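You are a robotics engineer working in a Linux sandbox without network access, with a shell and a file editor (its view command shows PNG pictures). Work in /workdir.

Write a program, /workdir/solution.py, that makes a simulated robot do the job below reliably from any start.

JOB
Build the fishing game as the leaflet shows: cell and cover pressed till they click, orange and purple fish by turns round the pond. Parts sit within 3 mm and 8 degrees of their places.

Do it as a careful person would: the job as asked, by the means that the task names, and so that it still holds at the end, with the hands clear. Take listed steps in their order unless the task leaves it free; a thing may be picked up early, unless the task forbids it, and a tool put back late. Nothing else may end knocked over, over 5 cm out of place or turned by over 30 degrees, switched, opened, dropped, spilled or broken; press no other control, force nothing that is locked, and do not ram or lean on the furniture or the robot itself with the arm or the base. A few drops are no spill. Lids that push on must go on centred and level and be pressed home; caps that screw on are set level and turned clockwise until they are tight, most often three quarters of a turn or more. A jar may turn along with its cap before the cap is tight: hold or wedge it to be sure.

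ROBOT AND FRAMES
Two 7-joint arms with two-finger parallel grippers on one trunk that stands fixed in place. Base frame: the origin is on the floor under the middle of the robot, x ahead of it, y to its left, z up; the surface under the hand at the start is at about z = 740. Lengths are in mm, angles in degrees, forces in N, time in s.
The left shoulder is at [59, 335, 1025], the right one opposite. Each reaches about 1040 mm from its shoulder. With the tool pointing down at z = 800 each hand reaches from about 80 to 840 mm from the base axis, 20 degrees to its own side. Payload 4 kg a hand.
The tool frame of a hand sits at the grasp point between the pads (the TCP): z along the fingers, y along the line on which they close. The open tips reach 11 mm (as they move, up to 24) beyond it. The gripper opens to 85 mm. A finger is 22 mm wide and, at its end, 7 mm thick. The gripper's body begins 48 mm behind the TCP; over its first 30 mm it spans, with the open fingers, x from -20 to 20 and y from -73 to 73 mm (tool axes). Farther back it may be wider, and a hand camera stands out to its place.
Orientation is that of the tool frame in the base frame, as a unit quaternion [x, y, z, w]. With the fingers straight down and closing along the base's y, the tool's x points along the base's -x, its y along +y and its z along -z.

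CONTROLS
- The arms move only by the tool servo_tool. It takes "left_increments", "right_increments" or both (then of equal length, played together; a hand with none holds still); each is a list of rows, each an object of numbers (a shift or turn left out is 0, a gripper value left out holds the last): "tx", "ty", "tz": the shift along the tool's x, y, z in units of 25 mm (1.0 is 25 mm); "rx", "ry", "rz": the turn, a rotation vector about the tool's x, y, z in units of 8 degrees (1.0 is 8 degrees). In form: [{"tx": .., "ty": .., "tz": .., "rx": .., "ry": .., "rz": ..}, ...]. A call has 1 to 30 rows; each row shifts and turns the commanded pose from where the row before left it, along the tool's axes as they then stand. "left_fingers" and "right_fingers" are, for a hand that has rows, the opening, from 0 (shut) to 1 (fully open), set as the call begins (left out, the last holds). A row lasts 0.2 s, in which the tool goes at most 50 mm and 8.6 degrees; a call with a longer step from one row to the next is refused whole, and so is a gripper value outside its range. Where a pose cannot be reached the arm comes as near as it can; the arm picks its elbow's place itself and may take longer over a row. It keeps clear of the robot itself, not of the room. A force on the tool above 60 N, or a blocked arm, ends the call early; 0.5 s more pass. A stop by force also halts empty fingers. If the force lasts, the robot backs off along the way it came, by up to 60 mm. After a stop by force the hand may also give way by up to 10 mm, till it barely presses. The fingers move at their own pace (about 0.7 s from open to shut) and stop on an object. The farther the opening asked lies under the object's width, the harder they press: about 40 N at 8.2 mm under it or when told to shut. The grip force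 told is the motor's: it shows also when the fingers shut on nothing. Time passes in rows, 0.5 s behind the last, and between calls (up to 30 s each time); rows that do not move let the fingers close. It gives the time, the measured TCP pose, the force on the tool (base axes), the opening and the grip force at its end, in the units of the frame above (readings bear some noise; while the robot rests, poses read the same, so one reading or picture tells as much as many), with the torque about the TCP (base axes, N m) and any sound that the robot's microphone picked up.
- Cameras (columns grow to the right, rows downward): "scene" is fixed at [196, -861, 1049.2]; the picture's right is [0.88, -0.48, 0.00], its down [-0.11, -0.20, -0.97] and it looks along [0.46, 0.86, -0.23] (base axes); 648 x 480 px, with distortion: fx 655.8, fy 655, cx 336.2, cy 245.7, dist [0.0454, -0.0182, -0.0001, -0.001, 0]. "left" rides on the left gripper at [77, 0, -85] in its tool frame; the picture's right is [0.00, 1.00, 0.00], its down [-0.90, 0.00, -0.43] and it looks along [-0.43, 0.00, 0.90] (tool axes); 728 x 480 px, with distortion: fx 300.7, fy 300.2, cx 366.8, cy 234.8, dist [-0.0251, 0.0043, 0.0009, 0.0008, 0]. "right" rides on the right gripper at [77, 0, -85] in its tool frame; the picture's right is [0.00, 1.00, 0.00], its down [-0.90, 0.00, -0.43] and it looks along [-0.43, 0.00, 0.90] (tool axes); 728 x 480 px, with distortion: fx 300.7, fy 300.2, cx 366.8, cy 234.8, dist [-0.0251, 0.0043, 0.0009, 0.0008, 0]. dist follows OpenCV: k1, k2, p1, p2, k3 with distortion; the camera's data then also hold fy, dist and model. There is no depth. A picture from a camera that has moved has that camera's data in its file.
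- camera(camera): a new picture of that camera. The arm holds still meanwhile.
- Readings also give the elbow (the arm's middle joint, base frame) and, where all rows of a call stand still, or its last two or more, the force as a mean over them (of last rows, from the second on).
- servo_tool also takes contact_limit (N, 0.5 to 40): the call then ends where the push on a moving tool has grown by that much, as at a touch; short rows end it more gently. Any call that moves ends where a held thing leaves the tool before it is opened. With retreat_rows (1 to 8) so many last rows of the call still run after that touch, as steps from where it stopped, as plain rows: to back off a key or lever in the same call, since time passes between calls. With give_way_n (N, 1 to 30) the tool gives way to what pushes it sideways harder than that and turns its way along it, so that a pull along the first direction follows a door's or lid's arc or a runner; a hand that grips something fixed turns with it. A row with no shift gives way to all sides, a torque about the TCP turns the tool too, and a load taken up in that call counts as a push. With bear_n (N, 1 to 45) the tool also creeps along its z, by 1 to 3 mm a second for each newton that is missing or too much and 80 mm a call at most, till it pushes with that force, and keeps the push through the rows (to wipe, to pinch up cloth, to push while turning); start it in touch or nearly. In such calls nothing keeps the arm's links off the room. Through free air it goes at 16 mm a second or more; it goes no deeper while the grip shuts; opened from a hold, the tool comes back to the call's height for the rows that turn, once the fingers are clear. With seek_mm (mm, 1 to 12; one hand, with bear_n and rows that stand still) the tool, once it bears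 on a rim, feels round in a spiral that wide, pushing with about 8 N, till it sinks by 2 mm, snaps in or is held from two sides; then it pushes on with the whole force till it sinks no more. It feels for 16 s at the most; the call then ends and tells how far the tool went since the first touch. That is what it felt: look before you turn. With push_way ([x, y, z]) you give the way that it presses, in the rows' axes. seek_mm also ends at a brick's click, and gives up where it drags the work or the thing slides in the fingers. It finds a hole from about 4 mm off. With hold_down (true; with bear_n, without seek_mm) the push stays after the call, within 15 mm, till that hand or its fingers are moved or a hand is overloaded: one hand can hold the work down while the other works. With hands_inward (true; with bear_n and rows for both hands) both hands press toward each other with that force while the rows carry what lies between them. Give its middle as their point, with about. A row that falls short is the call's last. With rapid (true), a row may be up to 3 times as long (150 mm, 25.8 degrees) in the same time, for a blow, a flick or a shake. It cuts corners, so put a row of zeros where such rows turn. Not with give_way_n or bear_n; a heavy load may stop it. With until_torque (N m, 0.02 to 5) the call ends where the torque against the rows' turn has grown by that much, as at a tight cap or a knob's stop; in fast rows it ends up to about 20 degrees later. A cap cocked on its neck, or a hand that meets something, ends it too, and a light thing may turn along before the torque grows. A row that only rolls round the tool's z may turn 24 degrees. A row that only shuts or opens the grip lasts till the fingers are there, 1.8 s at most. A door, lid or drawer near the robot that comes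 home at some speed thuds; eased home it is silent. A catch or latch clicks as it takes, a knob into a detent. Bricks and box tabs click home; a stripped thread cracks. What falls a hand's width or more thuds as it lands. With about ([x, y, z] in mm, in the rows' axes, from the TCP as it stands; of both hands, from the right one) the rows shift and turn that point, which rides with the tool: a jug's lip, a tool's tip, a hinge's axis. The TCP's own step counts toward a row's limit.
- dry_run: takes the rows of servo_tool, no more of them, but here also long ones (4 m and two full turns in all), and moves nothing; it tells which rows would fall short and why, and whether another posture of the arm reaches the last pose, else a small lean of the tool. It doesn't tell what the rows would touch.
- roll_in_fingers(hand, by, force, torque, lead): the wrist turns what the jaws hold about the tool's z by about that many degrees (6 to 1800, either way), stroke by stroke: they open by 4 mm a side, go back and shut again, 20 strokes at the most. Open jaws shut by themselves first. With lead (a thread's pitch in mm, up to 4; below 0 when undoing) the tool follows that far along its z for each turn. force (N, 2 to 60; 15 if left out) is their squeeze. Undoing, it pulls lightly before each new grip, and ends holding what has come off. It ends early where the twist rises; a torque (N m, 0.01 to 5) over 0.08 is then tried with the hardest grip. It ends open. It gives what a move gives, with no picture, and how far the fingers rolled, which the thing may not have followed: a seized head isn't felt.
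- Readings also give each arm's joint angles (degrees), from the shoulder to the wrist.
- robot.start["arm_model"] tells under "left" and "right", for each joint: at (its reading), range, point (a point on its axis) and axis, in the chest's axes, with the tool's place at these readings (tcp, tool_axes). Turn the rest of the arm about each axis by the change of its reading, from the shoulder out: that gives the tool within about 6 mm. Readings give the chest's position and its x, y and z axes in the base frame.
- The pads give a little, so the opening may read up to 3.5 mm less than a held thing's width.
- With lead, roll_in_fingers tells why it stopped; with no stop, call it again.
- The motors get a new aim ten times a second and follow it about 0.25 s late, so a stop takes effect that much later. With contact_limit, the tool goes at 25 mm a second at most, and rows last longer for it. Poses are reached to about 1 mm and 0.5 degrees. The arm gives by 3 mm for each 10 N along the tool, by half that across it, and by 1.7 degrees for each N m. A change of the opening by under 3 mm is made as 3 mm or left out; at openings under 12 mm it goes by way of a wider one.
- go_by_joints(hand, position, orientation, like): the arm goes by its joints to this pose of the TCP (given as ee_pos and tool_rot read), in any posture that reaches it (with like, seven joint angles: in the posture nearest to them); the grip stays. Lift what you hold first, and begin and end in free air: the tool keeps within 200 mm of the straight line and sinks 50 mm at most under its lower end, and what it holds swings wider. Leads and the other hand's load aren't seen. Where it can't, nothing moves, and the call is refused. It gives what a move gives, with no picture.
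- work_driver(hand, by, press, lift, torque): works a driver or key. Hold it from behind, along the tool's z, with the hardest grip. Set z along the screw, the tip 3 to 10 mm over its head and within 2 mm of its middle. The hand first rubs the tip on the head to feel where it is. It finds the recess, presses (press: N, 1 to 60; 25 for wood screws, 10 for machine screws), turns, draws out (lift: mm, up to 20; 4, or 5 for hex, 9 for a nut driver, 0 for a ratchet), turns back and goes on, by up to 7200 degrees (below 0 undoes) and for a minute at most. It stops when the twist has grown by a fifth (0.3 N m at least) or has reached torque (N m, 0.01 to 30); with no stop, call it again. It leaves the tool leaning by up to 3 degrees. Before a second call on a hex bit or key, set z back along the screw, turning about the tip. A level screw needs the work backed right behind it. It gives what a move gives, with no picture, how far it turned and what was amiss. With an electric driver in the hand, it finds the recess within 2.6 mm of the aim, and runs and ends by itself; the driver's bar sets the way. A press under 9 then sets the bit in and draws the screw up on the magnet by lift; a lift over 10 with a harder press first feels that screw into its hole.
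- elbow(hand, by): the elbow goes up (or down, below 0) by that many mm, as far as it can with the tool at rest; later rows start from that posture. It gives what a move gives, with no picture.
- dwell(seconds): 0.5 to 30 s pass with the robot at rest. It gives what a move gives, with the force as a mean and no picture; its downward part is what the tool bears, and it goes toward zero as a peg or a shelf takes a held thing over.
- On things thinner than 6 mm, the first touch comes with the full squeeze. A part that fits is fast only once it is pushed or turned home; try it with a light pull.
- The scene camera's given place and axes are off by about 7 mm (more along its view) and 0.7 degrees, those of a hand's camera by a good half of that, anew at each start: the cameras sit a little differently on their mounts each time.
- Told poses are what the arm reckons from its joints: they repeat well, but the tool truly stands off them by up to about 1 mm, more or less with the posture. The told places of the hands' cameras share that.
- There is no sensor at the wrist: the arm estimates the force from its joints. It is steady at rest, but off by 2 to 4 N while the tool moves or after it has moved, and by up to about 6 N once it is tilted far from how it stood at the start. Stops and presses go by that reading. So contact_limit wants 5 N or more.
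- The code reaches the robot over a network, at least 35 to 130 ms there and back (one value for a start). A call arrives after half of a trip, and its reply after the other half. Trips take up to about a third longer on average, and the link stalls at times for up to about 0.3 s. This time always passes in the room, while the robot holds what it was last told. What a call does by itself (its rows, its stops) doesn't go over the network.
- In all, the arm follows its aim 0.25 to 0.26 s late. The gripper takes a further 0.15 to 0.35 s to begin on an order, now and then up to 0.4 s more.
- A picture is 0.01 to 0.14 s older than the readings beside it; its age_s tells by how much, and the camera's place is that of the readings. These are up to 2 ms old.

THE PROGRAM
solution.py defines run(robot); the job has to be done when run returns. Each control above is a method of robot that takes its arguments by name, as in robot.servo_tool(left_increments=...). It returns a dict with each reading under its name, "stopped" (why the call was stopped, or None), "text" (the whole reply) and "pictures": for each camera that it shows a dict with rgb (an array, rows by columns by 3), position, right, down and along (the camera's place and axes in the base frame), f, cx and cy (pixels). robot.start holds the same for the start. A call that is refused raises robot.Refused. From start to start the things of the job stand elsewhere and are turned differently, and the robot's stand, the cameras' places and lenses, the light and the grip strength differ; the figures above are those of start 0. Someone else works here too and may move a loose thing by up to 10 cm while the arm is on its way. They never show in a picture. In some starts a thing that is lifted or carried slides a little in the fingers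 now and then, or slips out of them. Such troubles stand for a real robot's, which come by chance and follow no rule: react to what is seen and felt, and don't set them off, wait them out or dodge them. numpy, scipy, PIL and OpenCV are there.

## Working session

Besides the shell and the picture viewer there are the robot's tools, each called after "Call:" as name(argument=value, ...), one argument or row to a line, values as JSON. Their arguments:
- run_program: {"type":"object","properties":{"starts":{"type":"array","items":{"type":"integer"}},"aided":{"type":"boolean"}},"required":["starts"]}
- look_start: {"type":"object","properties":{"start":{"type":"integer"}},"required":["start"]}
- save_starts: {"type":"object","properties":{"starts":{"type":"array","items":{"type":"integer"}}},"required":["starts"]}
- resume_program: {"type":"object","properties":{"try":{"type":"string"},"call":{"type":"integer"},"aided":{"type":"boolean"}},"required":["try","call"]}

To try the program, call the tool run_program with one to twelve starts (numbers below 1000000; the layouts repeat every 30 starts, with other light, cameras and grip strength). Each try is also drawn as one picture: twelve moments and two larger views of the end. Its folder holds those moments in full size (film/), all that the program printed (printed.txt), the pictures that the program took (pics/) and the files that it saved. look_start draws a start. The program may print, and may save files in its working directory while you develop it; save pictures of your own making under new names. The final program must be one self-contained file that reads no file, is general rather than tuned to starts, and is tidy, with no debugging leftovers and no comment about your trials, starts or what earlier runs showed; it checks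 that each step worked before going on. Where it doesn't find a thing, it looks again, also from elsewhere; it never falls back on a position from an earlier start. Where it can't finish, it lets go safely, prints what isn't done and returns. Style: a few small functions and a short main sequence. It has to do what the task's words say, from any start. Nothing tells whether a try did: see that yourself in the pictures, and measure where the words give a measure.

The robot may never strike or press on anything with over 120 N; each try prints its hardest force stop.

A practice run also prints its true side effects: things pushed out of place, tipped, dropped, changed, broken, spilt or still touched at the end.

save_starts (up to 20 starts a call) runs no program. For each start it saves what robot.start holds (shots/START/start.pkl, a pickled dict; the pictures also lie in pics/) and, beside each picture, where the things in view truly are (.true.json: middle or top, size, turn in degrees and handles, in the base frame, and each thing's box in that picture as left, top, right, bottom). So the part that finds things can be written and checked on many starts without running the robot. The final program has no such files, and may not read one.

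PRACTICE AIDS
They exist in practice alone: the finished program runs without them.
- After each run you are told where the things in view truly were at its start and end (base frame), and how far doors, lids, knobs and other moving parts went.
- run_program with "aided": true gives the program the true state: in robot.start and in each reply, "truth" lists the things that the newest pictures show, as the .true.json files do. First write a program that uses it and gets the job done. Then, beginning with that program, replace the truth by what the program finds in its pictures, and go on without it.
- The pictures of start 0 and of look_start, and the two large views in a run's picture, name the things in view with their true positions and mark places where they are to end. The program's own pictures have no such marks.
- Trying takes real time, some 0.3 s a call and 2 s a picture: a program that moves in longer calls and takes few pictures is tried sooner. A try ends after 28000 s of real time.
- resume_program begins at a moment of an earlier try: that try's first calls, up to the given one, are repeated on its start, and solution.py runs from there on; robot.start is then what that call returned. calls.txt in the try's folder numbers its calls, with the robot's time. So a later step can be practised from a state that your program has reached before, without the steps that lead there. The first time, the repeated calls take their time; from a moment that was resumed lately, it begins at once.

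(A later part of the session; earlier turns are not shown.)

```bash
cd /workdir/dev; cat p3_vision.py p4_hand.py
```

```text
# ---------------------------------------------------------------- seeing

NOMINAL_MOUNT = shift(77, 0, -85) @ turn(y=-25.5) @ turn(z=90)
COLOURS = ('green', 'blue', 'yellow', 'red', 'purple')
LEVEL = (20, 20, 0.3, 0.05, 0.05, 20)   # how far a fitted pose may spread: three shifts, three turns
UPRIGHT = (20, 20, 5, 0.05, 0.05, 20)
FREE = (10, 10, 10, 5, 5, 10)


class Shot:
    """One picture of the hand's camera, without lens distortion, and the tool's pose at that time."""

    def __init__(self, picture, tool, gap, mount):
        self.tool, self.gap, self.mount = tool, gap, mount
        self.focal = np.array([picture['f'], picture.get('fy', picture['f'])])
        self.centre = np.array([picture['cx'], picture['cy']])
        matrix = np.array([[self.focal[0], 0, self.centre[0]], [0, self.focal[1], self.centre[1]], [0, 0, 1]])
        self.rgb = cv2.undistort(picture['rgb'], matrix, np.array(picture.get('dist', np.zeros(5))))
        r, g, b = cv2.GaussianBlur(self.rgb.astype(np.float32), (0, 0), 0.7).transpose(2, 0, 1)
        grey = (r + g + b) / 3
        self.channels = {'green': g - (r + b) / 2, 'blue': b - (r + g) / 2, 'yellow': (g - b) / 1.5, 'red': (r - g) / 1.5,
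                         'purple': (r + b) / 2 - g, 'unlit': -b, 'light': gaussian_filter(np.minimum(r, b), 1.2), 'dark': -grey, 'any': grey,
                         'pale': (np.minimum(np.minimum(r, g), b) + 1) / (np.maximum(np.maximum(r, g), b) + 1)}
        self.hue = cv2.cvtColor(np.dstack([r, g, b]), cv2.COLOR_RGB2HSV)[..., 0]
        self.fingers = finger_solids(gap)

    @property
    def camera(self):
        return self.tool @ self.mount

    def project(self, view, points):
        seen = apply(view, points)
        return seen[..., :2] / seen[..., 2:].clip(1) * self.focal + self.centre

    def blockers(self, others):
        """The solids of the fingers and of the other (part, pose), each with its pose before the camera."""
        return [(self.fingers, inv(self.mount))] + [(part.solids, inv(self.camera) @ pose) for part, pose in others]

    def sees(self, pixels, others):
        """Which pixels lie in the picture and show neither the fingers nor the other (part, pose)."""
        hidden = np.zeros(self.rgb.shape[:2], np.uint8)
        for solids, view in self.blockers(others):
            for solid in solids:
                cv2.fillConvexPoly(hidden, cv2.convexHull(self.project(view, solid.points).astype(np.int32)), 1)
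        return map_coordinates(cv2.dilate(hidden, np.ones((7, 7))), [pixels[..., 1], pixels[..., 0]], order=0, cval=1) == 0

    def read(self, channel, pixels):
        return map_coordinates(self.channels[channel], [pixels[..., 1], pixels[..., 0]], order=1, mode='nearest')


def trace(shot, solid, view):
    """Points along a solid's outline in the picture, with their outward normals there."""
    pixels = shot.project(view, solid.points)
    first = cv2.convexHull(pixels.astype(np.float32), returnPoints=False).ravel()
    last = np.roll(first, -1)
    run = pixels[last] - pixels[first]
    length = norm(run, axis=1) + 1e-9
    ends = length.cumsum()
    along = np.arange(0.5, ends[-1], np.clip(ends[-1] / 150, 1.5, 5))
    k = np.searchsorted(ends, along)
    back = ((ends[k] - along) / length[k])[:, None]
    return solid.points[first[k]] * back + solid.points[last[k]] * (1 - back), run[k, ::-1] * (1, -1) / length[k, None]


def visible_outline(shot, part, solids, view, blockers):
    """The traced points that neither the part itself nor the blockers (solids, view) hide."""
    eye, found = inv(view)[:3, 3], []
    for solid in solids:
        points, normals = trace(shot, solid, view)
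        hidden = (abs(shot.project(view, points) - shot.centre) > shot.centre - 12).any(axis=1)
        for other in part.solids:
            hidden |= other.blocks(eye, points, -0.3)
        for other in solids:
            if other is not solid and np.ptp(other.points, axis=0).all():
                hidden |= other.blocks(eye, points, -0.1, reach=3)
        for others, their_view in blockers:
            for other in others:
                hidden |= other.blocks(inv(their_view)[:3, 3], apply(inv(their_view) @ view, points), 1.2)
        found.append(np.c_[points, normals][~hidden])
    return np.hsplit(np.vstack(found), [3])


def nearest_edges(shot, channel, pixels, normals, reach):
    """Looks along each normal for the channel's edge; gives its pixel, and whether there is one."""
    steps = np.arange(-reach - 1, reach + 1.1, 0.5)
    line = pixels[:, None] + steps[:, None] * normals[:, None]
    profile = shot.read(channel, line)
    if channel in COLOURS and reach > 3:    # from afar, shading inside the part must not count as an edge
        profile *= 100 / (shot.read('any', line) + 10)
    drop, steps = profile[:, :-2] - profile[:, 2:], steps[1:-1]
    drop = abs(drop) if channel == 'any' else drop
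    before, peak, after, steps = drop[:, :-2], drop[:, 1:-1], drop[:, 2:], steps[1:-1]
    strength = peak * (peak > 3.5) * (peak >= before) * (peak >= after) * (1 - 0.3 * (steps / reach) ** 2)
    offsets = steps + 0.25 * (before - after) / np.minimum(before - 2 * peak + after, -1e-9)
    offset = np.take_along_axis(offsets, strength.argmax(axis=1)[:, None], axis=1)
    return pixels + offset * normals, strength.any(axis=1)


def fit(scene, spread, reaches):
    """Finds the unknowns that lay outlines on edges, given how far each may spread from 0.

    scene(unknowns) lists (shot, part, view, blockers). Gives the unknowns, and for each
    entry of the scene its outlines' counts of points on an edge and points in view.
    """
    spread, x = np.array(spread, float), np.zeros(len(spread))
    for reach in reaches:
        matches = []
        for entry, (shot, part, view, blockers) in enumerate(scene(x)):
            for channel, solids in part.outlines:
                points, normals = visible_outline(shot, part, solids, view, blockers)
                edges, found = nearest_edges(shot, channel, shot.project(view, points), normals, reach)
                matches.append((entry, points[found], edges[found], normals[found], len(found)))

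        def misses(x):
            entries = scene(x)
            return [((entries[i][0].project(entries[i][2], points) - edges) * normals).sum(axis=1)
                    for i, points, edges, normals, _ in matches]

        miss = np.concatenate(misses(x))
        slope = np.stack([(np.concatenate(misses(x + 0.01 * e)) - miss) / 0.01 for e in np.eye(len(x))], axis=1)
        step = np.zeros(len(x))
        for _ in range(6):
            weight = 1 / (1 + ((miss + slope @ step) / max(0.5, reach / 5)) ** 2)
            step = -np.linalg.solve(slope.T * weight @ slope + np.diag(spread ** -2), slope.T * weight @ miss + x / spread ** 2)
        x = x + step
    counts = [[] for _ in scene(x)]
    for (entry, *_, in_view), miss in zip(matches, misses(x)):
        counts[entry].append(((abs(miss) < 1.2).sum(), in_view))
    return x, [np.array(c) for c in counts]


def locate(shots, part, guess, spread=LEVEL, others=(), reaches=(8, 5, 3, 2, 2), axes=None):
    """Refines a part's pose; also gives the least share of its outline that lies on edges in any shot.

    others lists the (part, pose) that may hide it. The spread counts along the part's axes, or the given ones.
    """
    axes = guess @ shift(*part.middle) if axes is None else axes
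    views = [(shot, inv(shot.camera), shot.blockers(others)) for shot in shots]

    def moved(x):
        return about(axes, twist(x)) @ guess

    x, counts = fit(lambda x: [(shot, part, view @ moved(x), hiding) for shot, view, hiding in views], spread, reaches)
    return moved(x), min(on_edge.sum() / max(in_view.sum(), 30) for on_edge, in_view in map(np.transpose, counts))


def colour_share(shot, part, pose, others=()):
    """How much of a strip just inside the part's outline has its colour."""
    view = inv(shot.camera) @ pose
    points, normals = visible_outline(shot, part, part.outlines[0][1], view, shot.blockers(others))
    columns, rows = (shot.project(view, points) - 2.5 * normals).round().astype(int).T
    right = shot.channels['pale'][rows, columns] > 0.75
    if part.hues:
        right = ~right & ((shot.hue[rows, columns] - part.hues[0]) % 360 < part.hues[1] - part.hues[0])
    return right.sum() / max(len(right), 10)


def facing(shots, fish, others=()):
    """A fish's pose, turned so that its x axis points midway between its eyes."""
    angles = np.arange(0, 360, 2)
    outward = rings((1, 0), sides=len(angles))
    evidence = np.zeros(len(angles))
    for shot in shots:
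        view = inv(shot.camera) @ fish
        for height in (18.5, 19.5, 20.5, 21.5):
            points = 12 * outward + (0, 0, height)
            sight = inv(view)[:3, 3] - points
            weight = ((sight * outward).sum(axis=1) / norm(sight, axis=1) - 0.2).clip(0)
            for solids, their_view in shot.blockers(others):
                for solid in solids:
                    weight *= ~solid.blocks(inv(their_view)[:3, 3], apply(inv(their_view) @ view, points), 1)
            evidence += weight * (shot.read('pale', shot.project(view, points)) - 0.62).clip(-0.15, 0.15)
    eyes = abs(abs(wrap(angles[:, None] - angles)) - 38) <= 14
    return fish @ turn(z=angles[gaussian_filter(eyes @ evidence, 2, mode='wrap').argmax()])


# ---------------------------------------------------------------- moving

SHOULDER = np.array([59, -335, 1025])
REACH = 700                 # from the shoulder to the wrist, at ease
YAW_RANGE = (-135, 205)     # of the tool, with the wrist flipped


class Trouble(Exception):
    """A step went wrong in a way that looking again may mend."""


class TubMoved(Trouble):
    """The tub was found again at another place."""


def heading(pose):
    """The tool's yaw, counted through the range that the wrist can turn."""
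    return wrap(yaw_of(pose) - np.mean(YAW_RANGE)) + np.mean(YAW_RANGE)


def bearing(place):
    return np.degrees(np.arctan2(place[1] - SHOULDER[1], place[0] - SHOULDER[0]))


def stretch(tool):
    return norm((tool @ (0, 0, -310, 1))[..., :3] - SHOULDER, axis=-1)


def strain(tools, most_lean=35):
    """How awkward the tool's poses are; 1000 or more where the arm can't take them."""
    way = bearing(tools[..., :3, 3].T)
    twisted, leaning, beyond = abs(heading(tools) - way - 10), tilt_of(tools @ turn(y=180)), stretch(tools) - REACH
    outward = tools[..., 0, 2] * np.cos(np.radians(way)) + tools[..., 1, 2] * np.sin(np.radians(way))
    unfit = (twisted > 150) | (leaning > most_lean) | (beyond > 22) | (abs(outward - 0.08) > 0.5)
    return 0.03 * twisted + leaning + 0.01 * leaning ** 2 + beyond.clip(0) + 1000 * unfit


def viewpoint(target, distance, yaw=0.0, lean=0.0):
    """The tool's pose from which the camera sees the target, tipped toward the shoulder as far as needed."""
    way = bearing(target)
    for tip in range(0, 45, 2):
        attitude = turn(z=way) @ turn(y=-tip) @ turn(z=yaw - way) @ pointing_down(0, lean)
        tool = shift(*(target - apply(attitude @ NOMINAL_MOUNT, (0, 0, distance)))) @ attitude
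        if stretch(tool) < REACH:
            break
    return tool


def raised(pose, height):
    return shift(z=max(0, height - pose[2, 3])) @ pose


def rows_along(path, pace):
    rows = []
    for start, end in zip(path, path[1:]):
        way = inv(start) @ end
        spin = rotation_of(way)
        count = int(max(norm(way[:3, 3]) / pace, norm(spin) / 7)) + 1
        for i in range(count):
            step = np.r_[turn(*(-spin * i / count))[:3, :3] @ way[:3, 3] / 25, spin / 8] / count
            rows.append(dict(zip(('tx', 'ty', 'tz', 'rx', 'ry', 'rz'), step.tolist())))
    return rows


class Hand:
    def __init__(self, robot, side):
        self.robot, self.side = robot, side
        self.mount, self.clicked = NOMINAL_MOUNT, False
        self.note(robot.start)

    def note(self, reply):
        self.reply = reply
        self.pose = shift(*reply[self.side + '_ee_pos'])
        self.pose[:3, :3] = Rotation.from_quat(reply[self.side + '_tool_rot']).as_matrix()
        self.gap = reply[self.side + '_finger_gap']
        self.clicked |= any(sound in str(reply.get('heard')) for sound in ('snap', 'click'))
        return reply['stopped']

    def servo(self, rows, gap=None, **options):
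        """Plays the rows; gives why they stopped early, if they did."""
        if gap is not None:
            options[self.side + '_fingers'] = float(np.clip(gap / 85, 0, 1))
        for first in range(0, len(rows), 30):
            stopped = self.note(self.robot.servo_tool(**{self.side + '_increments': rows[first:first + 30]}, **options))
            if stopped:
                return stopped

    def move(self, *path, gap=None, pace=30.0, rest=0, **options):
        return self.servo(rows_along([self.pose, *path], pace) + [{}] * rest, gap, **options)

    def travel(self, goal, height, gap=None):
        """Goes up to that height, across the way that the wrist can turn, and down."""
        path = [goal]
        swing = heading(goal) - heading(self.pose)
        if apart(goal, self.pose) > 12 or norm(rotation_of(inv(self.pose) @ goal)) > 15:
            up, over = raised(self.pose, height), raised(goal, height)
            midway = shift(*(up + over)[:3, 3] / 2) @ pointing_down(heading(up) + swing / 2)
            path = [up, midway, over, goal] if abs(swing) > 150 else [up, over, goal]
        stopped = self.move(*path, gap=gap, rest=2)
        if stopped:
            raise Trouble(stopped)

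    def set_gap(self, gap):
        self.servo([{}] * 5, gap)

    def flip_wrist(self):
        """Bends the wrist the other way, in which the camera can turn far to both sides."""
        for x, y in ((560, -300), (600, -300), (520, -250), (560, -200)) * 3:
            if self.reply[self.side + '_joint angles'][5] < 0:
                return
            self.move(raised(self.pose, 950), shift(x, y, 1050) @ pointing_down())
            with suppress(self.robot.Refused):
                self.note(self.robot.go_by_joints(hand=self.side, position=[x, y, 1050], orientation=[0, 1, 0, 0],
                                                  like=[-24, 45, -50, 75, -135, -75, -30]))
        raise Trouble('the wrist does not flip')

    def shoot(self):
        picture = self.robot.camera(camera=self.side)['pictures'][self.side]
        axes = np.c_[picture['right'], picture['down'], picture['along']]
        self.pose[:3, :3] = Rotation.from_matrix(axes @ NOMINAL_MOUNT[:3, :3].T).as_matrix()
        return Shot(picture, self.pose.copy(), self.gap, self.mount)
```

```bash
cd /workdir/dev; cat p5_find.py
```

```text
# ---------------------------------------------------------------- finding

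MOUNT_SPREAD = (8, 8, 8, 0.4, 0.4, 0.4)


def mount_from_pads(shot):
    """Where the camera sits on the hand, from the open fingers in its picture."""
    pads, view = pad_faces(shot.gap), inv(NOMINAL_MOUNT)
    points, normals = visible_outline(shot, pads, pads.outlines[0][1], view, [])
    offsets = box(np.arange(-13, 14), np.arange(-13, 14), np.arange(-24, 25, 1.5))
    pixels = shot.project(np.eye(4), apply(view, points[::5]) - offsets[:, None])
    inside, outside = (np.log(shot.read('any', pixels + side * normals[::5]) + 10) for side in (-2.5, 2.5))
    rough = NOMINAL_MOUNT @ shift(*offsets[abs(inside - outside).clip(0, 0.5).sum(axis=1).argmax()])
    x, _ = fit(lambda x: [(shot, pads, inv(rough @ twist(x)), [])], MOUNT_SPREAD, (4, 3, 2, 2))
    return rough @ twist(x)


def lattice(space, step):
    """A grid of points through a space, given by its three ranges."""
    spans = [np.arange(low, high + 0.1, step) for low, high in space]
    return box(*spans).reshape(*map(len, spans), 3)


def patches_like(shots, channel, radius, space, others):
    """Places in the space where a patch of that radius stands out in all shots, the clearest first."""
    grid, response = lattice(space, radius / 4), 1
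    for shot in shots:
        pixels = shot.project(inv(shot.camera), grid)
        seen, values = shot.sees(pixels, others) * 1.0, shot.read(channel, pixels)
        near, far = (gaussian_filter(values * seen, (s, s, 0)) / (gaussian_filter(seen, (s, s, 0)) + 1e-6) for s in (2, 5))
        response = response * ((near - far).clip(0) * seen) ** (1 / len(shots))
    peaks = (response == maximum_filter(response, 7)) & (response > 3)
    return grid[peaks][np.argsort(-response[peaks])]


def attitudes(part, most):
    """The ways in which a part can lie, up to that tilt."""
    return np.array([about(turn(z=way), turn(y=tilt)) @ turn(z=yaw) for tilt in range(0, most + 1, 20)
                     for way in np.linspace(0, 360, int(16 * np.sin(np.radians(tilt))) + 1, endpoint=False)
                     for yaw in np.arange(0, part.period or 1, 15)])


def slide_to_match(shots, part, poses, offsets):
    """Shifts each pose by the offset at which its outline matches best; gives (score, pose), the best first."""
    matches = []
    for pose in poses:
        scores = []
        for shot in shots:
            view = inv(shot.camera)
            probe = max(1.5, part.size / 27 * shot.focal[0] / (view @ pose)[2, 3])
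            for channel, solids in part.outlines:
                points, normals = (found[::1 + len(shots)] for found in visible_outline(shot, part, solids, view @ pose, []))
                pixels = shot.project(view, apply(pose, points) + offsets[:, None])
                drop = shot.read(channel, pixels - probe * normals) - shot.read(channel, pixels + probe * normals)
                scores.append(np.tanh((0.6 * abs(drop) if channel == 'any' else drop) / 25))
        score = np.hstack(scores).sum(axis=1) / max(20, np.hstack(scores).shape[1])
        matches.append((score.max(), shift(*offsets[score.argmax()]) @ pose))
    return best_first(matches)


def best_first(rated):
    return sorted(rated, key=lambda entry: -entry[0])


def judge(shots, part, guess, spread, others):
    """Refines a rough pose; gives how well the pictures bear it out, and the pose."""
    reaches = (14, 10, 7, 5, 3, 2, 2) if part.size > 60 else (6, 4, 3, 2, 2)
    pose, support = locate(shots, part, guess, spread, others, reaches)
    return support * min(1, *(colour_share(shot, part, pose, others) / 0.65 for shot in shots)), pose


def scan(shot, part, area, table, others):
    """The poses at which the part seems to stand in a picture from afar, the likeliest first."""
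    steps = np.arange(-4, 5) * part.size / 22
    guesses = []
    for channel, middle, radius in part.patches:
        for place in patches_like([shot], channel, radius, [*area, [table + middle[2]] * 2], others)[:20]:
            matches = slide_to_match([shot], part, shift(*place) @ attitudes(part, 0) @ inv(shift(*middle)), box(steps, steps, [0]))
            guesses += [(score, pose) for score, pose in matches[:1] if score > 0.2 and colour_share(shot, part, pose, others) > 0.3]
    judged = [(score, *judge([shot], part, guess, LEVEL, others)) for score, guess in best_first(guesses)[:7]]
    found = best_first([(quality * np.sqrt(score), pose) for score, quality, pose in judged])
    return [(quality, pose) for k, (quality, pose) in enumerate(found)
            if quality > 0.1 and all(apart(pose, better) > 10 for _, better in found[:k])]


def rummage(shots, part, guess, table, others):
    """Tries the part in every attitude wherever two close pictures show its patches near the guess."""
    place, spread = apply(guess, part.middle), 30 + 0.6 * part.size
    space = [(place[0] - spread, place[0] + spread), (place[1] - spread, place[1] + spread), (table + 4, table + 62)]
    steps = np.arange(-3, 4) * part.size / 15
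    for channel, middle, radius in part.patches:
        for place in patches_like(shots, channel, radius, space, others)[:2]:
            poses = shift(*place) @ attitudes(part, part.topples) @ inv(shift(*middle))
            for _, pose in slide_to_match(shots, part, poses, box(steps, steps, steps[1:-1]))[:6]:
                yield judge(shots, part, pose, FREE, others)


def levelled(part, pose):
    """The pose with its tilt taken out."""
    upright = Rotation.align_vectors([(0, 0, 1)], [pose[:3, 2]])[0].as_rotvec(degrees=True)
    return about(shift(*apply(pose, part.middle)), turn(*upright)) @ pose


def measure(shots, part, guess, table, others):
    """How well two close pictures bear out the part near the guess, and its pose. In doubt it counts as upright."""
    def likelihood(fitted):
        quality, pose = fitted
        sunk = apply(pose, part.points)[:, 2].min() < table - 3
        return quality - 0.04 * (tilt_of(pose) > 1) - 0.0007 * tilt_of(pose) - 0.001 * apart(pose, guess) - sunk

    def best_of(*fits):
        best = max(fits, key=likelihood)
        return max(best, judge(shots, part, levelled(part, best[1]), UPRIGHT, others), key=likelihood)

    best = best_of(judge(shots, part, guess, FREE, others), judge(shots, part, guess, UPRIGHT, others))
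    if likelihood(best) < 0.66:
        best = best_of(best, *rummage(shots, part, guess, table, others))
    return likelihood(best), facing(shots, best[1], others) if part in FISH else best[1]


def bare_spot(shot, table):
    """A place on the table, in easy reach, with nothing near it."""
    grid = lattice([(240, 720), (-600, 120), (table, table)], 2)[:, :, 0]
    pixels = shot.project(inv(shot.camera), grid)
    plain = gaussian_gradient_magnitude(np.log(shot.read('any', pixels) + 10), 1.5) < 0.015
    room = 2 * distance_transform_edt(np.pad(plain & shot.sees(pixels, []), 1))[1:-1, 1:-1]
    merit = room.clip(0, 130) - 0.1 * norm(grid[..., :2] - (430, -220), axis=-1)
    return shift(*grid.reshape(-1, 3)[merit.argmax()])


def in_fingers(shot, part, expected, width):
    """How well a picture bears out a held part, and its pose: it may have slid or turned between the pads."""
    pads = shot.tool @ shift(z=tip_reach(width) - 3)
    spin = 1 if part.period else 0.05
    pose, support = locate([shot], part, expected, (2, 0.4, 0.15, 0.3, 0.3, spin), reaches=(4, 3, 2, 2), axes=pads)
    fits = [(support + 0.15, pose)]
    if support < 0.8:
        turns = [turn(y=tip) @ turn(z=yaw) for tip in range(-30, 31, 10) for yaw in (range(-24, 25, 8) if part is DISC else [0])]
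        offsets = box(np.arange(-10, 11), [0], np.arange(-4, 15)) @ pads[:3, :3].T
        for _, guess in slide_to_match([shot], part, [about(pads, each) @ expected for each in turns], offsets)[:3]:
            fits.append(locate([shot], part, guess, (4, 0.4, 3, 1, 6, 4 * spin), reaches=(6, 4, 3, 2, 2), axes=pads)[::-1])
    return best_first(fits)[0]
```

```bash
cd /workdir/dev; cat p6_build.py; cat mk.sh trailer.py drops.py lib.py
```

```text
# ---------------------------------------------------------------- the bench

WORK_AREA = (260, 820), (-660, 250)
LOOKOUTS = [(570, -330, 0), (620, 10, 30), (450, -130, 0), (700, -200, 0), (600, -470, -30), (500, 130, 30),
            (600, -300, 70), (620, 0, -40)]     # x and y of the spot looked at, and the tool's yaw


@dataclass
class Load:
    part: Part
    pose: np.ndarray            # in the hand
    width: float


class Bench:
    """The hand, and what it has seen of the table and the game so far."""

    def __init__(self, hand):
        self.hand, self.table, self.lookouts = hand, TABLE, list(LOOKOUTS)
        self.tub = None
        self.spot = None        # a bare place on the table
        self.fitted = []        # (part, its pose on the tub)
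        self.load = None
        self.last = None        # where the part in work was last, on the tub's axes
        self.blocked = []       # the tool's poses in which taking it has failed

    def others(self):
        """The known (part, pose) that can hide another."""
        known = [(part, self.tub @ seat) for part, seat in self.fitted]
        return known + ([(self.load.part, self.hand.pose @ self.load.pose)] if self.load else [])

    def go(self, goal, gap=None):
        """Travels with the fingers, and what they hold, above all parts on the table."""
        hanging = 28
        for tool in (self.hand.pose, goal) if self.load else ():
            hanging = max(hanging, tool[2, 3] - apply(tool @ self.load.pose, self.load.part.points)[:, 2].min())
        self.hand.travel(goal, self.table + 48 + hanging, gap)

    def look(self, target, distance, yaw, lean=0.0):
        self.go(viewpoint(np.asarray(target, float), distance, yaw, lean), None if self.load else 85)
        return self.hand.shoot()


def sightings(bench, part):
    """Yields the poses at which the part may lie: where it was last, then what shows from one lookout after another."""
    if bench.last is not None and part is not TUB:
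        yield bench.tub @ bench.last
    for lookout in list(bench.lookouts):
        shot = bench.look((*lookout[:2], bench.table), 300, lookout[2])
        found = [(quality, pose) for quality, pose in scan(shot, part, WORK_AREA, bench.table, bench.others())
                 if all(other is not part or apart(pose, place) > 18 for other, place in bench.others())]
        if part in FISH:        # first one that lies on the game, then the farthest, which leaves the arm the least choice
            found = best_first([((apart(pose, bench.tub) < 80, quality > 0.4, norm(pose[:2, 3] - SHOULDER[:2])) @ np.array([4e3, 2e3, 1]),
                                 pose @ turn(z=bearing(pose[:3, 3]) + 180 - yaw_of(pose))) for quality, pose in found])
        for _, pose in found[:3]:
            bench.lookouts.sort(key=lambda other: other != lookout)
            yield pose


def two_views(bench, part, pose):
    """Close pictures from two sides; of a fish, from the side of its eyes."""
    middle = apply(pose, part.middle)
    side = wrap(yaw_of(pose) + 180 - bearing(middle)).clip(-100, 100) if part in FISH else 0
    yaws = bearing(middle) + side + np.array([-45, 45])
    yaws = yaws[np.argsort(abs(yaws - heading(bench.hand.pose)))]
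    return [bench.look(middle, 170 + 0.2 * part.size, yaw, 15 if part in FISH else 5) for yaw in yaws]


def find(bench, part):
    """The part's pose, measured from close by."""
    for guess in sightings(bench, part):
        shots = two_views(bench, part, guess)
        quality, pose = measure(shots, part, guess, bench.table, bench.others())
        if part is not TUB and apart(guess, bench.tub @ shift(30)) < 110:
            track_tub(bench, shots, [(part, pose)])
        if quality > 0.45:
            return pose
    raise Trouble(f'the {part.name} is nowhere to be seen')


def track_tub(bench, shots, others=()):
    """Updates the tub's pose from new pictures; if it is not where it was, looks for it and ends the step."""
    pose, support = locate(shots, TUB, bench.tub, others=[*bench.others(), *others])
    bench.tub = pose if support > 0.6 else find(bench, TUB)
    if support <= 0.6:
        raise TubMoved('the tub has moved')


def find_spot(bench):
    bench.spot = bare_spot(bench.look((480, -220, bench.table), 330, 0), bench.table)


def calibrate(bench):
    """Measures the camera's mount, the table's height and the tub's pose together."""
    hand, tub = bench.hand, find(bench, TUB)
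    shots = [bench.look(apply(tub, (35, 0, 10)), 200, yaw, lean) for yaw, lean in ((-45, 0), (45, 25), (135, 0))]
    pads = pad_faces(hand.gap)

    def scene(x):
        mount, pose = hand.mount @ twist(x[:6]), tub @ twist([*x[6:9], 0, 0, x[9]])
        return [entry for shot in shots for entry in
                ((shot, TUB, inv(shot.tool @ mount) @ pose, [(shot.fingers, inv(mount))]), (shot, pads, inv(mount), []))]

    x, counts = fit(scene, [*MOUNT_SPREAD, 5, 5, 5, 5], (8, 5, 3, 2, 2))
    if any(on_edge < 0.6 * in_view for (on_edge, in_view), in counts[::2]):
        raise Trouble('the views of the tub do not agree')
    hand.mount, bench.tub = hand.mount @ twist(x[:6]), tub @ twist([*x[6:9], 0, 0, x[9]])
    bench.table = bench.tub[2, 3]
    find_spot(bench)
    return True


# ---------------------------------------------------------------- choosing a grip

def crowding(bench, tools, gap, obstacles):
    """How deep the fingers would stand in the table or in any (part, pose on the tub), at each of the tool's poses."""
    corners = np.vstack([solid.points for solid in finger_solids(gap)])
    points = corners @ tools[:, :3, :3].transpose(0, 2, 1) + tools[:, None, :3, 3]
    depth = bench.table + 2 - points[..., 2]
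    near = (depth > -40) & (norm(points - apply(bench.tub, (30, 0, 0)), axis=-1) < 120)
    for part, seat in obstacles:
        local = apply(inv(bench.tub @ seat), points[near])
        depth[near] = np.max([depth[near], *(solid.depth(local) + 2 for solid in part.solids)], axis=0)
    return depth.max(axis=1, initial=0)


def effort(bench, tools, gap, obstacles=()):
    """The cost of the tool's poses. Only on the bare spot is there room to lean far."""
    cost = strain(tools, np.where(norm(tools[:, :2, 3] - bench.spot[:2, 3], axis=1) < 60, 50, 35))
    cost[cost < 1000] += 20 * crowding(bench, tools[cost < 1000], gap, obstacles)
    return cost


def plan(bench, part, pose, families, goals):
    """Chooses among the grips and the (extra cost, pose) to bring the part to; gives the cost, goal and grip.

    The grip is told as the part's pose, the tool's pose on it, and the width.
    """
    options = [(np.inf, None, None)]
    for width, grips in families:
        poses, grips = np.repeat(pose @ np.array(part.twins), len(grips), axis=0), np.tile(grips, (len(part.twins), 1, 1))
        taking = effort(bench, poses @ grips, width + 10, [(WALLS, np.eye(4)), *bench.fitted])
        for tool in bench.blocked:
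            taking += 150 * (norm(((poses @ grips - tool) * (25, 25, 25, 1))[:, :3], axis=(1, 2)) < 18)
        poses, grips, taking = (each[taking < 1000] for each in (poses, grips, taking))
        for extra, goal in goals if len(grips) else ():
            cost = taking + effort(bench, goal @ grips, width) + extra
            options.append((cost.min(), goal, (poses[cost.argmin()], grips[cost.argmin()], width)))
    return min(options, key=lambda option: option[0])


def resting(bench, part, attitude):
    """The part's pose when it lies on the bare spot in that attitude."""
    pose = bench.spot @ attitude @ inv(shift(*part.middle))
    return shift(z=bench.table - apply(pose, part.points)[:, 2].min()) @ pose


def stopovers(bench, part):
    """(extra cost, pose) on the bare spot: upright, or else lying crosswise to the arm, from where it can be stood up."""
    goals = [(100, turn(z=yaw)) for yaw in ALL_ROUND]
    if not part.period:
        goals += [(200 + 2 * tilt, turn(z=bearing(bench.spot[:3, 3]) + side) @ turn(y=tilt) @ turn(z=spin))
                  for tilt in (90, 130) for side in (90, -90) for spin in ALL_ROUND]
    return [(extra, resting(bench, part, attitude)) for extra, attitude in goals]


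# ---------------------------------------------------------------- taking and fitting

def pick(bench, part, pose, grip, width):
    hand = bench.hand
    bench.go(pose @ grip @ shift(z=apply(inv(grip), part.points)[:, 2].min() - tip_reach(width) - 14), width + 10)
    hand.set_gap(width + 10)
    spread = (5, 5, 0.1, 0.05, 0.05, 5 if part.period or tilt_of(pose) > 45 else 0.05)
    seen, support = locate([hand.shoot()], part, pose, spread, bench.others(), (4, 3, 2, 2), shift(*apply(pose, part.middle)))
    goal = seen @ grip
    bench.blocked.append(goal)
    if support < 0.4:
        raise Trouble(f'the {part.name} is no longer where it was')
    if not hand.move(goal @ shift(z=-7), pace=5, contact_limit=8):
        hand.move(goal, pace=3, contact_limit=8)
    if norm((goal - hand.pose)[:3, 3]) > 3.5:
        raise Trouble(f'the fingers did not get down to the {part.name}')
    hand.set_gap(width - 9)
    held = inv(hand.pose) @ seen
    bench.load = Load(part, shift(y=-apply(held @ grip, (0, 0, tip_reach(width)))[1]) @ held, width)
    if abs(hand.gap - width) > 2.5:
        let_go(bench)
        raise Trouble(f'the fingers did not close on the {part.name}')
    bench.blocked.clear()
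    if hand.move(shift(z=15) @ hand.pose, pace=5):
        raise Trouble(f'the {part.name} did not come along')


def track_load(bench, shot):
    """Updates the held part's pose in the hand; tells whether it was seen there."""
    load = bench.load
    support, pose = in_fingers(shot, load.part, shot.tool @ load.pose, load.width)
    if support > 0.55:
        load.pose = inv(shot.tool) @ pose
    return support > 0.55


def aim(bench, seat):
    """Brings the held part over its seat on the tub, and sights both; gives the tool's pose that seats it."""
    load = bench.load
    for _ in range(4):
        before = bench.tub @ seat @ inv(load.pose)
        bench.go(shift(z=load.part.entry + 14) @ before)
        shot = bench.hand.shoot()
        if not track_load(bench, shot):
            raise Trouble(f'the {load.part.name} has slipped')
        with suppress(TubMoved):
            track_tub(bench, [shot])
            if apart(shot.tool, goal := bench.tub @ seat @ inv(load.pose)) < 3:
                return goal
    raise Trouble(f'the {load.part.name} could not be brought over its seat')


def insert(bench, seat):
    """Lowers the held part into its seat, feeling round about where it meets a rim, and lets go."""
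    part, hand = bench.load.part, bench.hand
    for x, y in ((0, 0), (0, 0), (1, 0), (-1, 0), (0, 1), (0, -1), (2, 0), (-2, 0)):
        goal = aim(bench, seat)
        goal = shift(*apply(turn(z=yaw_of(goal)), (x, y, 0))) @ goal
        hand.move(shift(z=part.entry + 7) @ goal, pace=4, rest=1, contact_limit=8)
        hand.move(shift(z=part.entry + 2) @ goal, pace=3, rest=1, contact_limit=8)
        hand.move(shift(z=-3) @ goal, pace=1.5, contact_limit=6)
        if hand.pose[2, 3] - goal[2, 3] < part.proud + 2.5:
            return let_go(bench)
    raise Trouble(f'the {part.name} does not go into its seat')


def set_down(bench, pose):
    """Lowers the held part to that pose on the table, and lets go."""
    hand, load = bench.hand, bench.load
    bench.go(shift(z=25) @ pose @ inv(load.pose))
    track_load(bench, hand.shoot())
    if not hand.move(shift(z=8) @ pose @ inv(load.pose), pace=4, rest=1, contact_limit=8):
        hand.move(shift(z=-8) @ pose @ inv(load.pose), pace=1.5, contact_limit=6)
    let_go(bench)


def let_go(bench):
    hand = bench.hand
    hand.set_gap(hand.gap + 6)
    bench.last, bench.load = inv(bench.tub) @ hand.pose @ bench.load.pose, None
    hand.move(hand.pose @ shift(z=-25), pace=8)


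def carry(bench, part, pose, seats):
    """Takes the part to one of the seats; where no grip serves both ends, it is set down anew instead."""
    cost, goal, grip = plan(bench, part, pose, [part.grips], [(0, bench.tub @ seat) for seat in seats])
    at_spot = norm(apply(pose, part.middle)[:2] - bench.spot[:2, 3]) < 40
    if cost < (1000 if at_spot else 130):
        seat = inv(bench.tub) @ goal
        pick(bench, part, *grip)
        return insert(bench, seat)
    if not at_spot:
        find_spot(bench)
    cost, goal, grip = plan(bench, part, pose, [part.grips, *part.holds], stopovers(bench, part))
    if cost >= 1000:
        bench.blocked.clear()
        raise Trouble(f'there is no way to take the {part.name}')
    pick(bench, part, *grip)
    set_down(bench, goal)


def press(bench, part, seat):
    """Presses a part with the shut fingertips, harder and harder until it clicks."""
    hand, button = bench.hand, seat @ part.button @ shift(z=-tip_reach(0))
    bench.go(shift(z=part.proud + 12) @ bench.tub @ button, 0)
    hand.set_gap(0)
    track_tub(bench, [hand.shoot()], [(part, bench.tub @ seat)])
    hand.move(shift(z=part.proud + 4) @ bench.tub @ button, pace=3, rest=1)
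    hand.move(bench.tub @ button, pace=2, contact_limit=6)
    for force in (12, 22, 32, 42):
        if not hand.clicked:
            hand.servo([{}] * 7, bear_n=force)
    hand.move(shift(z=25) @ hand.pose, pace=10)


def sits_in(bench, part, pose, seat):
    """Whether a part lies true in its seat, or as high over it as it does before it is pressed."""
    for twin in part.twins:
        off = inv(bench.tub @ seat) @ pose @ twin
        x, y, z = apply(off, part.middle) - part.middle
        if np.hypot(x, y) < 2.2 and abs(z) < 2 + part.proud * (not bench.hand.clicked) and norm(rotation_of(off)) < 6:
            return True
    return False


def advance(bench, part, seats):
    """Looks how the part lies and does the next thing that it needs; tells whether it is fitted."""
    pose = find(bench, part)
    bench.last = inv(bench.tub) @ pose
    seat = next((seat for seat in seats if sits_in(bench, part, pose, seat)), None)
    if seat is None:
        bench.hand.clicked = False
        carry(bench, part, pose, seats)
    elif part.proud and not bench.hand.clicked:
        press(bench, part, seat)
    else:
        bench.fitted.append((part, seat))
        return True


def empty_hand(bench):
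    """After trouble: notes where a part has left the fingers, or sets it down if they still hold it."""
    hand, load = bench.hand, bench.load
    hand.move(shift(z=20) @ hand.pose, pace=8, rest=3)
    if load and hand.gap > load.width - 6:
        set_down(bench, resting(bench, load.part, turn(*rotation_of(hand.pose @ load.pose))))
    elif load:
        pose = levelled(load.part, hand.pose @ load.pose)
        bench.last, bench.load = inv(bench.tub) @ shift(z=bench.table - pose[2, 3]) @ pose, None


def persist(bench, step, *arguments):
    """Repeats a step until it tells that it is done, recovering from trouble on the way."""
    troubled = False
    for _ in range(16):
        try:
            if troubled:
                empty_hand(bench)
                bench.hand.flip_wrist()
            troubled = False
            if step(bench, *arguments):
                return
        except Trouble as trouble:
            print(f'Trouble: {trouble}')
            troubled = True
    raise Trouble('too many tries')


def install(bench, part, seats, last=None):
    bench.last, bench.blocked, bench.hand.clicked = last, [], False
    persist(bench, advance, part, [seat for seat in seats if all(other is not part or apart(seat, taken) > 1 for other, taken in bench.fitted)])


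def get_ready(robot):
    left, hand = Hand(robot, 'left'), Hand(robot, 'right')
    hand.mount = mount_from_pads(hand.shoot())
    left.move(shift(380, 420, 1080) @ pointing_down(-20))
    hand.flip_wrist()
    return hand


STEPS = [(part, [part.seat]) for part in (MOTOR, GEAR, CELL, DISC, COVER)]
STEPS += [(fish, [DISC.seat @ hole @ fish.seat for hole in HOLES[first::2]]) for first, fish in enumerate(FISH) for _ in range(3)]


def run(robot):
    bench = Bench(get_ready(robot))
    persist(bench, calibrate)
    for part, seats in STEPS:
        install(bench, part, seats)
    for _ in range(6):
        fish, seat = bench.fitted.pop(5)
        install(bench, fish, [seat], last=seat)
    bench.look(apply(bench.tub, (35, 0, 10)), 260, 0)


cd /workdir/dev
cat p1_geometry.py p2_parts.py p3_vision.py p4_hand.py p5_find.py p6_build.py > ../solution.py
if [ "$1" != clean ]; then cat trailer.py $1 >> ../solution.py; fi
cd ..; python -c "import solution" && wc -l solution.py


# ================= development only
import pickle, traceback
np.set_printoptions(precision=2, suppress=True, linewidth=170)
def P(pose): return np.r_[pose[:3,3], rotation_of(pose)]
def TP(pose): return np.r_[pose[:3,3], yaw_of(pose)]
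_print=print; _file=[]
def print(*a,**k):
    k.pop('file',None); _print(*a,**k,file=_file[0],flush=True)
    if str(a[0]).startswith(('Trouble','Not done','Done','EVAL','Traceback','The ')): _print(str(a[0])[:150])
LAST={}
def evaluate():
    out=[]; worst=0
    def add(name,t,tub,seat,mid,dyaw,period):
        T=shift(*tub['centre'][:2],740)@turn(z=tub['yaw'])@shift(-30); c=apply(inv(T),t['centre'])
        seats=seat if isinstance(seat,list) else [seat]; s=min(seats,key=lambda s:norm(apply(s,mid)-c)); e=c-apply(s,mid)
        ey=wrap(t['yaw']+dyaw-tub['yaw']-yaw_of(s),period) if period else 0; tilt=0 if name=='cell' else t['tilt']
        bad=norm(e)>2.8 or abs(ey)>7 or tilt>6
        out.append(('BAD ' if bad else '')+f"{name[:3]} {norm(e):.1f}/{ey:.0f}/{tilt}"); return bad
    bad=0
    for part,mid,dyaw,period in ((MOTOR,(10.7,0,8),0,360),(GEAR,(0,0,7.5),0,0),(CELL,(0,0,7.3),90,180),(DISC,(0,0,14),0,60),(COVER,(0,0,9),0,360)):
        if part.name in LAST: bad+=add(part.name,*LAST[part.name],part.seat,mid,dyaw,period)
    tub=[t for t in STATE['truth'] if t['name']=='game tub']; n=0
    for t in STATE['truth']:
        for part,holes in ((ORANGE,HOLES[::2]),(PURPLE,HOLES[1::2])):
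            if t['name']==part.name and tub: n+=1; bad+=add(part.name,t,tub[0],[DISC.seat@h@part.seat for h in holes],(0,0,15.7),-90,360)
    if LAST: print('EVAL '+('ok ' if not bad and n==6 else 'FAIL ')+' '.join(out))
LOG=[]; STATE={'truth':[], 'calls':0, 'stack':[]}
NAMES={'tub':'game tub','motor':'game motor','gear':'drive gear','cell':'red cell','disc':'pond disc','cover':'motor cover','orange fish':'orange fish','purple fish':'purple fish'}
def truth_near(part,pose):
    c=[t for t in STATE['truth'] if t['name']==NAMES.get(part.name)]
    if not c: return ''
    t=min(c,key=lambda t:norm(np.array(t['centre'][:2])-pose[:2,3]))
    mid=apply(pose,{'tub':(30,0,14.3),'motor':(10.7,0,6.8),'gear':(0,0,6.3),'cell':(0,0,6.3),'disc':(0,0,13.3),'cover':(0,0,9.4)}.get(part.name,(0,0,14.5)))
    return f"truth-est {np.array(t['centre'])-mid} yaw {wrap(t['yaw']+{'cell':90,'orange fish':-90,'purple fish':-90}.get(part.name,0)-yaw_of(pose)):.0f} tilt {t['tilt']}/{tilt_of(pose):.0f}"
class Spy:
    def __init__(s,r): s.r=r; s.start=r.start; s.Refused=r.Refused
    def __getattr__(s,name):
        f=getattr(s.r,name)
        def call(**kw):
            out=f(**kw); STATE['calls']+=name!='dry_run'; STATE['time']=out.get('time',STATE.get('time'))
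            if name=='camera':
                t=out.get('truth') or []; STATE['truth']=t['things'] if isinstance(t,dict) else t; STATE['picture']=out['pictures'].get('right')
                tub=[t for t in STATE['truth'] if t['name']=='game tub']
                for k,v in NAMES.items():
                    for t in STATE['truth']:
                        if t['name']==v and tub: LAST[k]=(t,tub[0])
            if out.get('heard'): print('    HEARD',out['heard'],'call',STATE['calls'])
            if out.get('stopped') and 'as was asked' not in out['stopped']: print('    STOP',out['stopped'][:200],'call',STATE['calls'],STATE['stack'])
            return out
        return call
_shoot=Hand.shoot
def shoot(self):
    s=_shoot(self); s.index=len(LOG); b=STATE.get('bench')
    LOG.append(('/'.join(STATE['stack']),STATE['picture'],s.tool,s.gap,s.mount,STATE['truth'],b and b.load and (b.load.part.name,b.load.pose),b and b.tub)); return s
Hand.shoot=shoot
_locate=locate
def locate(shots,part,guess,*a,**k):
    p,s=_locate(shots,part,guess,*a,**k)
    if not {'scan','measure','in_fingers'}&set(STATE['stack']): print(f"    {'/'.join(STATE['stack'][1:])} #{shots[-1].index} {part.name} {s:.2f} moved {P(inv(guess)@p)}",truth_near(part,p))
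    return p,s
def traced(name):
    f=globals()[name]
    def g(*a,**k):
        if a and isinstance(a[0],Bench): STATE['bench']=a[0]
        if name=='install': print(f"== {a[1].name} t={STATE['time']} call {STATE['calls']}")
        if name=='let_go' and a[0].load: h=a[0].hand; print('    let go at',P(inv(a[0].tub)@h.pose@a[0].load.pose),'F',h.reply['right_force'])
        STATE['stack'].append(name)
        try: out=f(*a,**k)
        finally: STATE['stack'].pop()
        if name=='measure': print(f'    measure #{a[0][-1].index} {a[1].name} q={out[0]:.2f}',TP(out[1]),truth_near(a[1],out[1]),'RUMMAGED' if STATE.pop('rum',0) else '')
        if name=='rummage': STATE['rum']=1
        if name=='scan': print(f'    scan #{a[0].index}',[(round(float(q),2),*p[:2,3].astype(int).tolist()) for q,p in out])
        if name=='in_fingers': print(f'    in_fingers #{a[0].index} {out[0]:.2f} moved',P(inv(a[2])@out[1]),truth_near(a[1],out[1]))
        if name=='plan' and out[1] is not None: print(f'    plan cost {out[0]:.0f} goal',TP(out[1]),'tilt %.0f width %.0f'%(tilt_of(out[1]),out[2][2]),'leans %.0f %.0f'%tuple(tilt_of(p@out[2][1]@turn(y=180)) for p in (out[2][0],out[1])))
        if name=='find_spot': print('    spot',a[0].spot[:3,3])
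        if name in('set_down','press','empty_hand'): print('   ',name,'done, call',STATE['calls'])
        if name=='calibrate': print('    mount',P(inv(NOMINAL_MOUNT)@a[0].hand.mount),'tub',TP(a[0].tub))
        if name=='pick': h=a[0].hand; print('    picked: tool yaw %.0f lean %.0f gap %.1f'%(heading(h.pose),tilt_of(h.pose@turn(y=180)),h.gap))
        return out
    globals()[name]=g
for n in 'install calibrate find scan measure in_fingers rummage plan find_spot pick aim insert press track_tub let_go set_down empty_hand'.split():
    if n in globals(): traced(n)
_run=run
def run(robot):
    _file[:]=[open('log.txt','w')]; LOG.clear(); LAST.clear()
    try: _run(Spy(robot))
    except Exception: print(traceback.format_exc()); _print(traceback.format_exc()[-300:])
    finally:
        evaluate()
        for i,e in enumerate(LOG):
            p=dict(e[1]); p['rgb']=cv2.imencode('.png',p['rgb'])[1]; LOG[i]=(e[0],p,*e[2:])
        pickle.dump(LOG,open('log.pkl','wb'))

import random
DROPS={'p':1.0,'left':{}, 'only':None}
_go=Bench.go
def go(self,goal,gap=None):
    if self.load and STATE['stack'][-1]=='aim' and apart(goal,self.hand.pose)>30 and DROPS['left'].setdefault(len(self.fitted),1)>0:
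        DROPS['left'][len(self.fitted)]-=1
        hand=self.hand; servo=hand.servo
        def cut(rows,gap=None,**o):
            del hand.servo
            k=RNG.randrange(1,len(rows)-2); servo(rows[:k],gap,**o); servo(rows[k:k+2]+[{}]*2,self.load.width+5); servo([{}]*4,self.load.width-9)
            print('    INJECTED DROP at',hand.pose[:3,3],'call',STATE['calls']); return 'injected drop'
        hand.servo=cut
    return _go(self,goal,gap)
Bench.go=go
_run2=_run
def _run(robot):
    global RNG
    RNG=random.Random(int(robot.start['right_ee_pos'][0]*10)); DROPS['left'].clear(); _run2(robot)
import pickle,time,json,glob,sys,os
exec(''.join(open('/workdir/dev/'+f).read() for f in ['p1_geometry.py','p2_parts.py','p3_vision.py','p4_hand.py','p5_find.py','p6_build.py','dbg_draw.py']))
np.set_printoptions(precision=2, suppress=True, linewidth=170)
def P(pose): return np.r_[pose[:3,3], rotation_of(pose)]
def TP(pose): return np.r_[pose[:3,3], yaw_of(pose)]
def load(run):
    f=glob.glob('/workdir/runs/%s*/log.pkl'%run)[0]
    L=pickle.load(open(f,'rb'))
    class Lazy:
        def __len__(s): return len(L)
        def __getitem__(s,i):
            e=L[i]; p=dict(e[1])
            if p['rgb'].ndim<3: p['rgb']=cv2.imdecode(p['rgb'],1)
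            return (e[0],Shot(p,e[2],e[3],e[4]),*e[5:])
        raw=L
    return Lazy()
def crop(shot,point,half=60,z=4,items=()):
    im=overlay(shot,items,z); u,v=(shot.project(inv(shot.camera),[point])[0]*z).astype(int)
    im=cv2.copyMakeBorder(im,*[half*z]*4,cv2.BORDER_CONSTANT); u=np.clip(u,0,im.shape[1]-2*half*z); v=np.clip(v,0,im.shape[0]-2*half*z)
    return im[v:v+2*half*z,u:u+2*half*z].copy()
def sheet(ims,cols,name='a'):
    ims=list(ims)+[np.zeros_like(ims[0])]*(-len(ims)%cols)
    cv2.imwrite('/workdir/v/%s.png'%name,np.vstack([np.hstack(ims[i:i+cols]) for i in range(0,len(ims),cols)]))
def label(im,t): cv2.putText(im,t,(3,14),0,.45,(0,255,255),1); return im
NAMES={'tub':'game tub','motor':'game motor','gear':'drive gear','cell':'red cell','disc':'pond disc','cover':'motor cover','orange fish':'orange fish','purple fish':'purple fish'}
def true_poses(part,things):
    return [shift(*th['centre'][:2],th['foot_top_z'][0]+.7)@turn(z=th['yaw'])@{'tub':shift(-30),'motor':shift(-10.7),'cell':turn(z=90)}.get(part.name,turn(z=-90) if 'fish' in part.name else np.eye(4)) for th in things if th['name']==NAMES[part.name]]
def start_shot(k,side='right'):
    st=pickle.load(open(f'/workdir/shots/{k}/start.pkl','rb'))
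    class R: start=st; camera=staticmethod(lambda camera: st)
    h=Hand(R,side); s=h.shoot(); s.mount,_=mount_from_pads(s)
    return s,json.load(open(f'/workdir/shots/{k}/pics/000_{side}.true.json'))['things']
```

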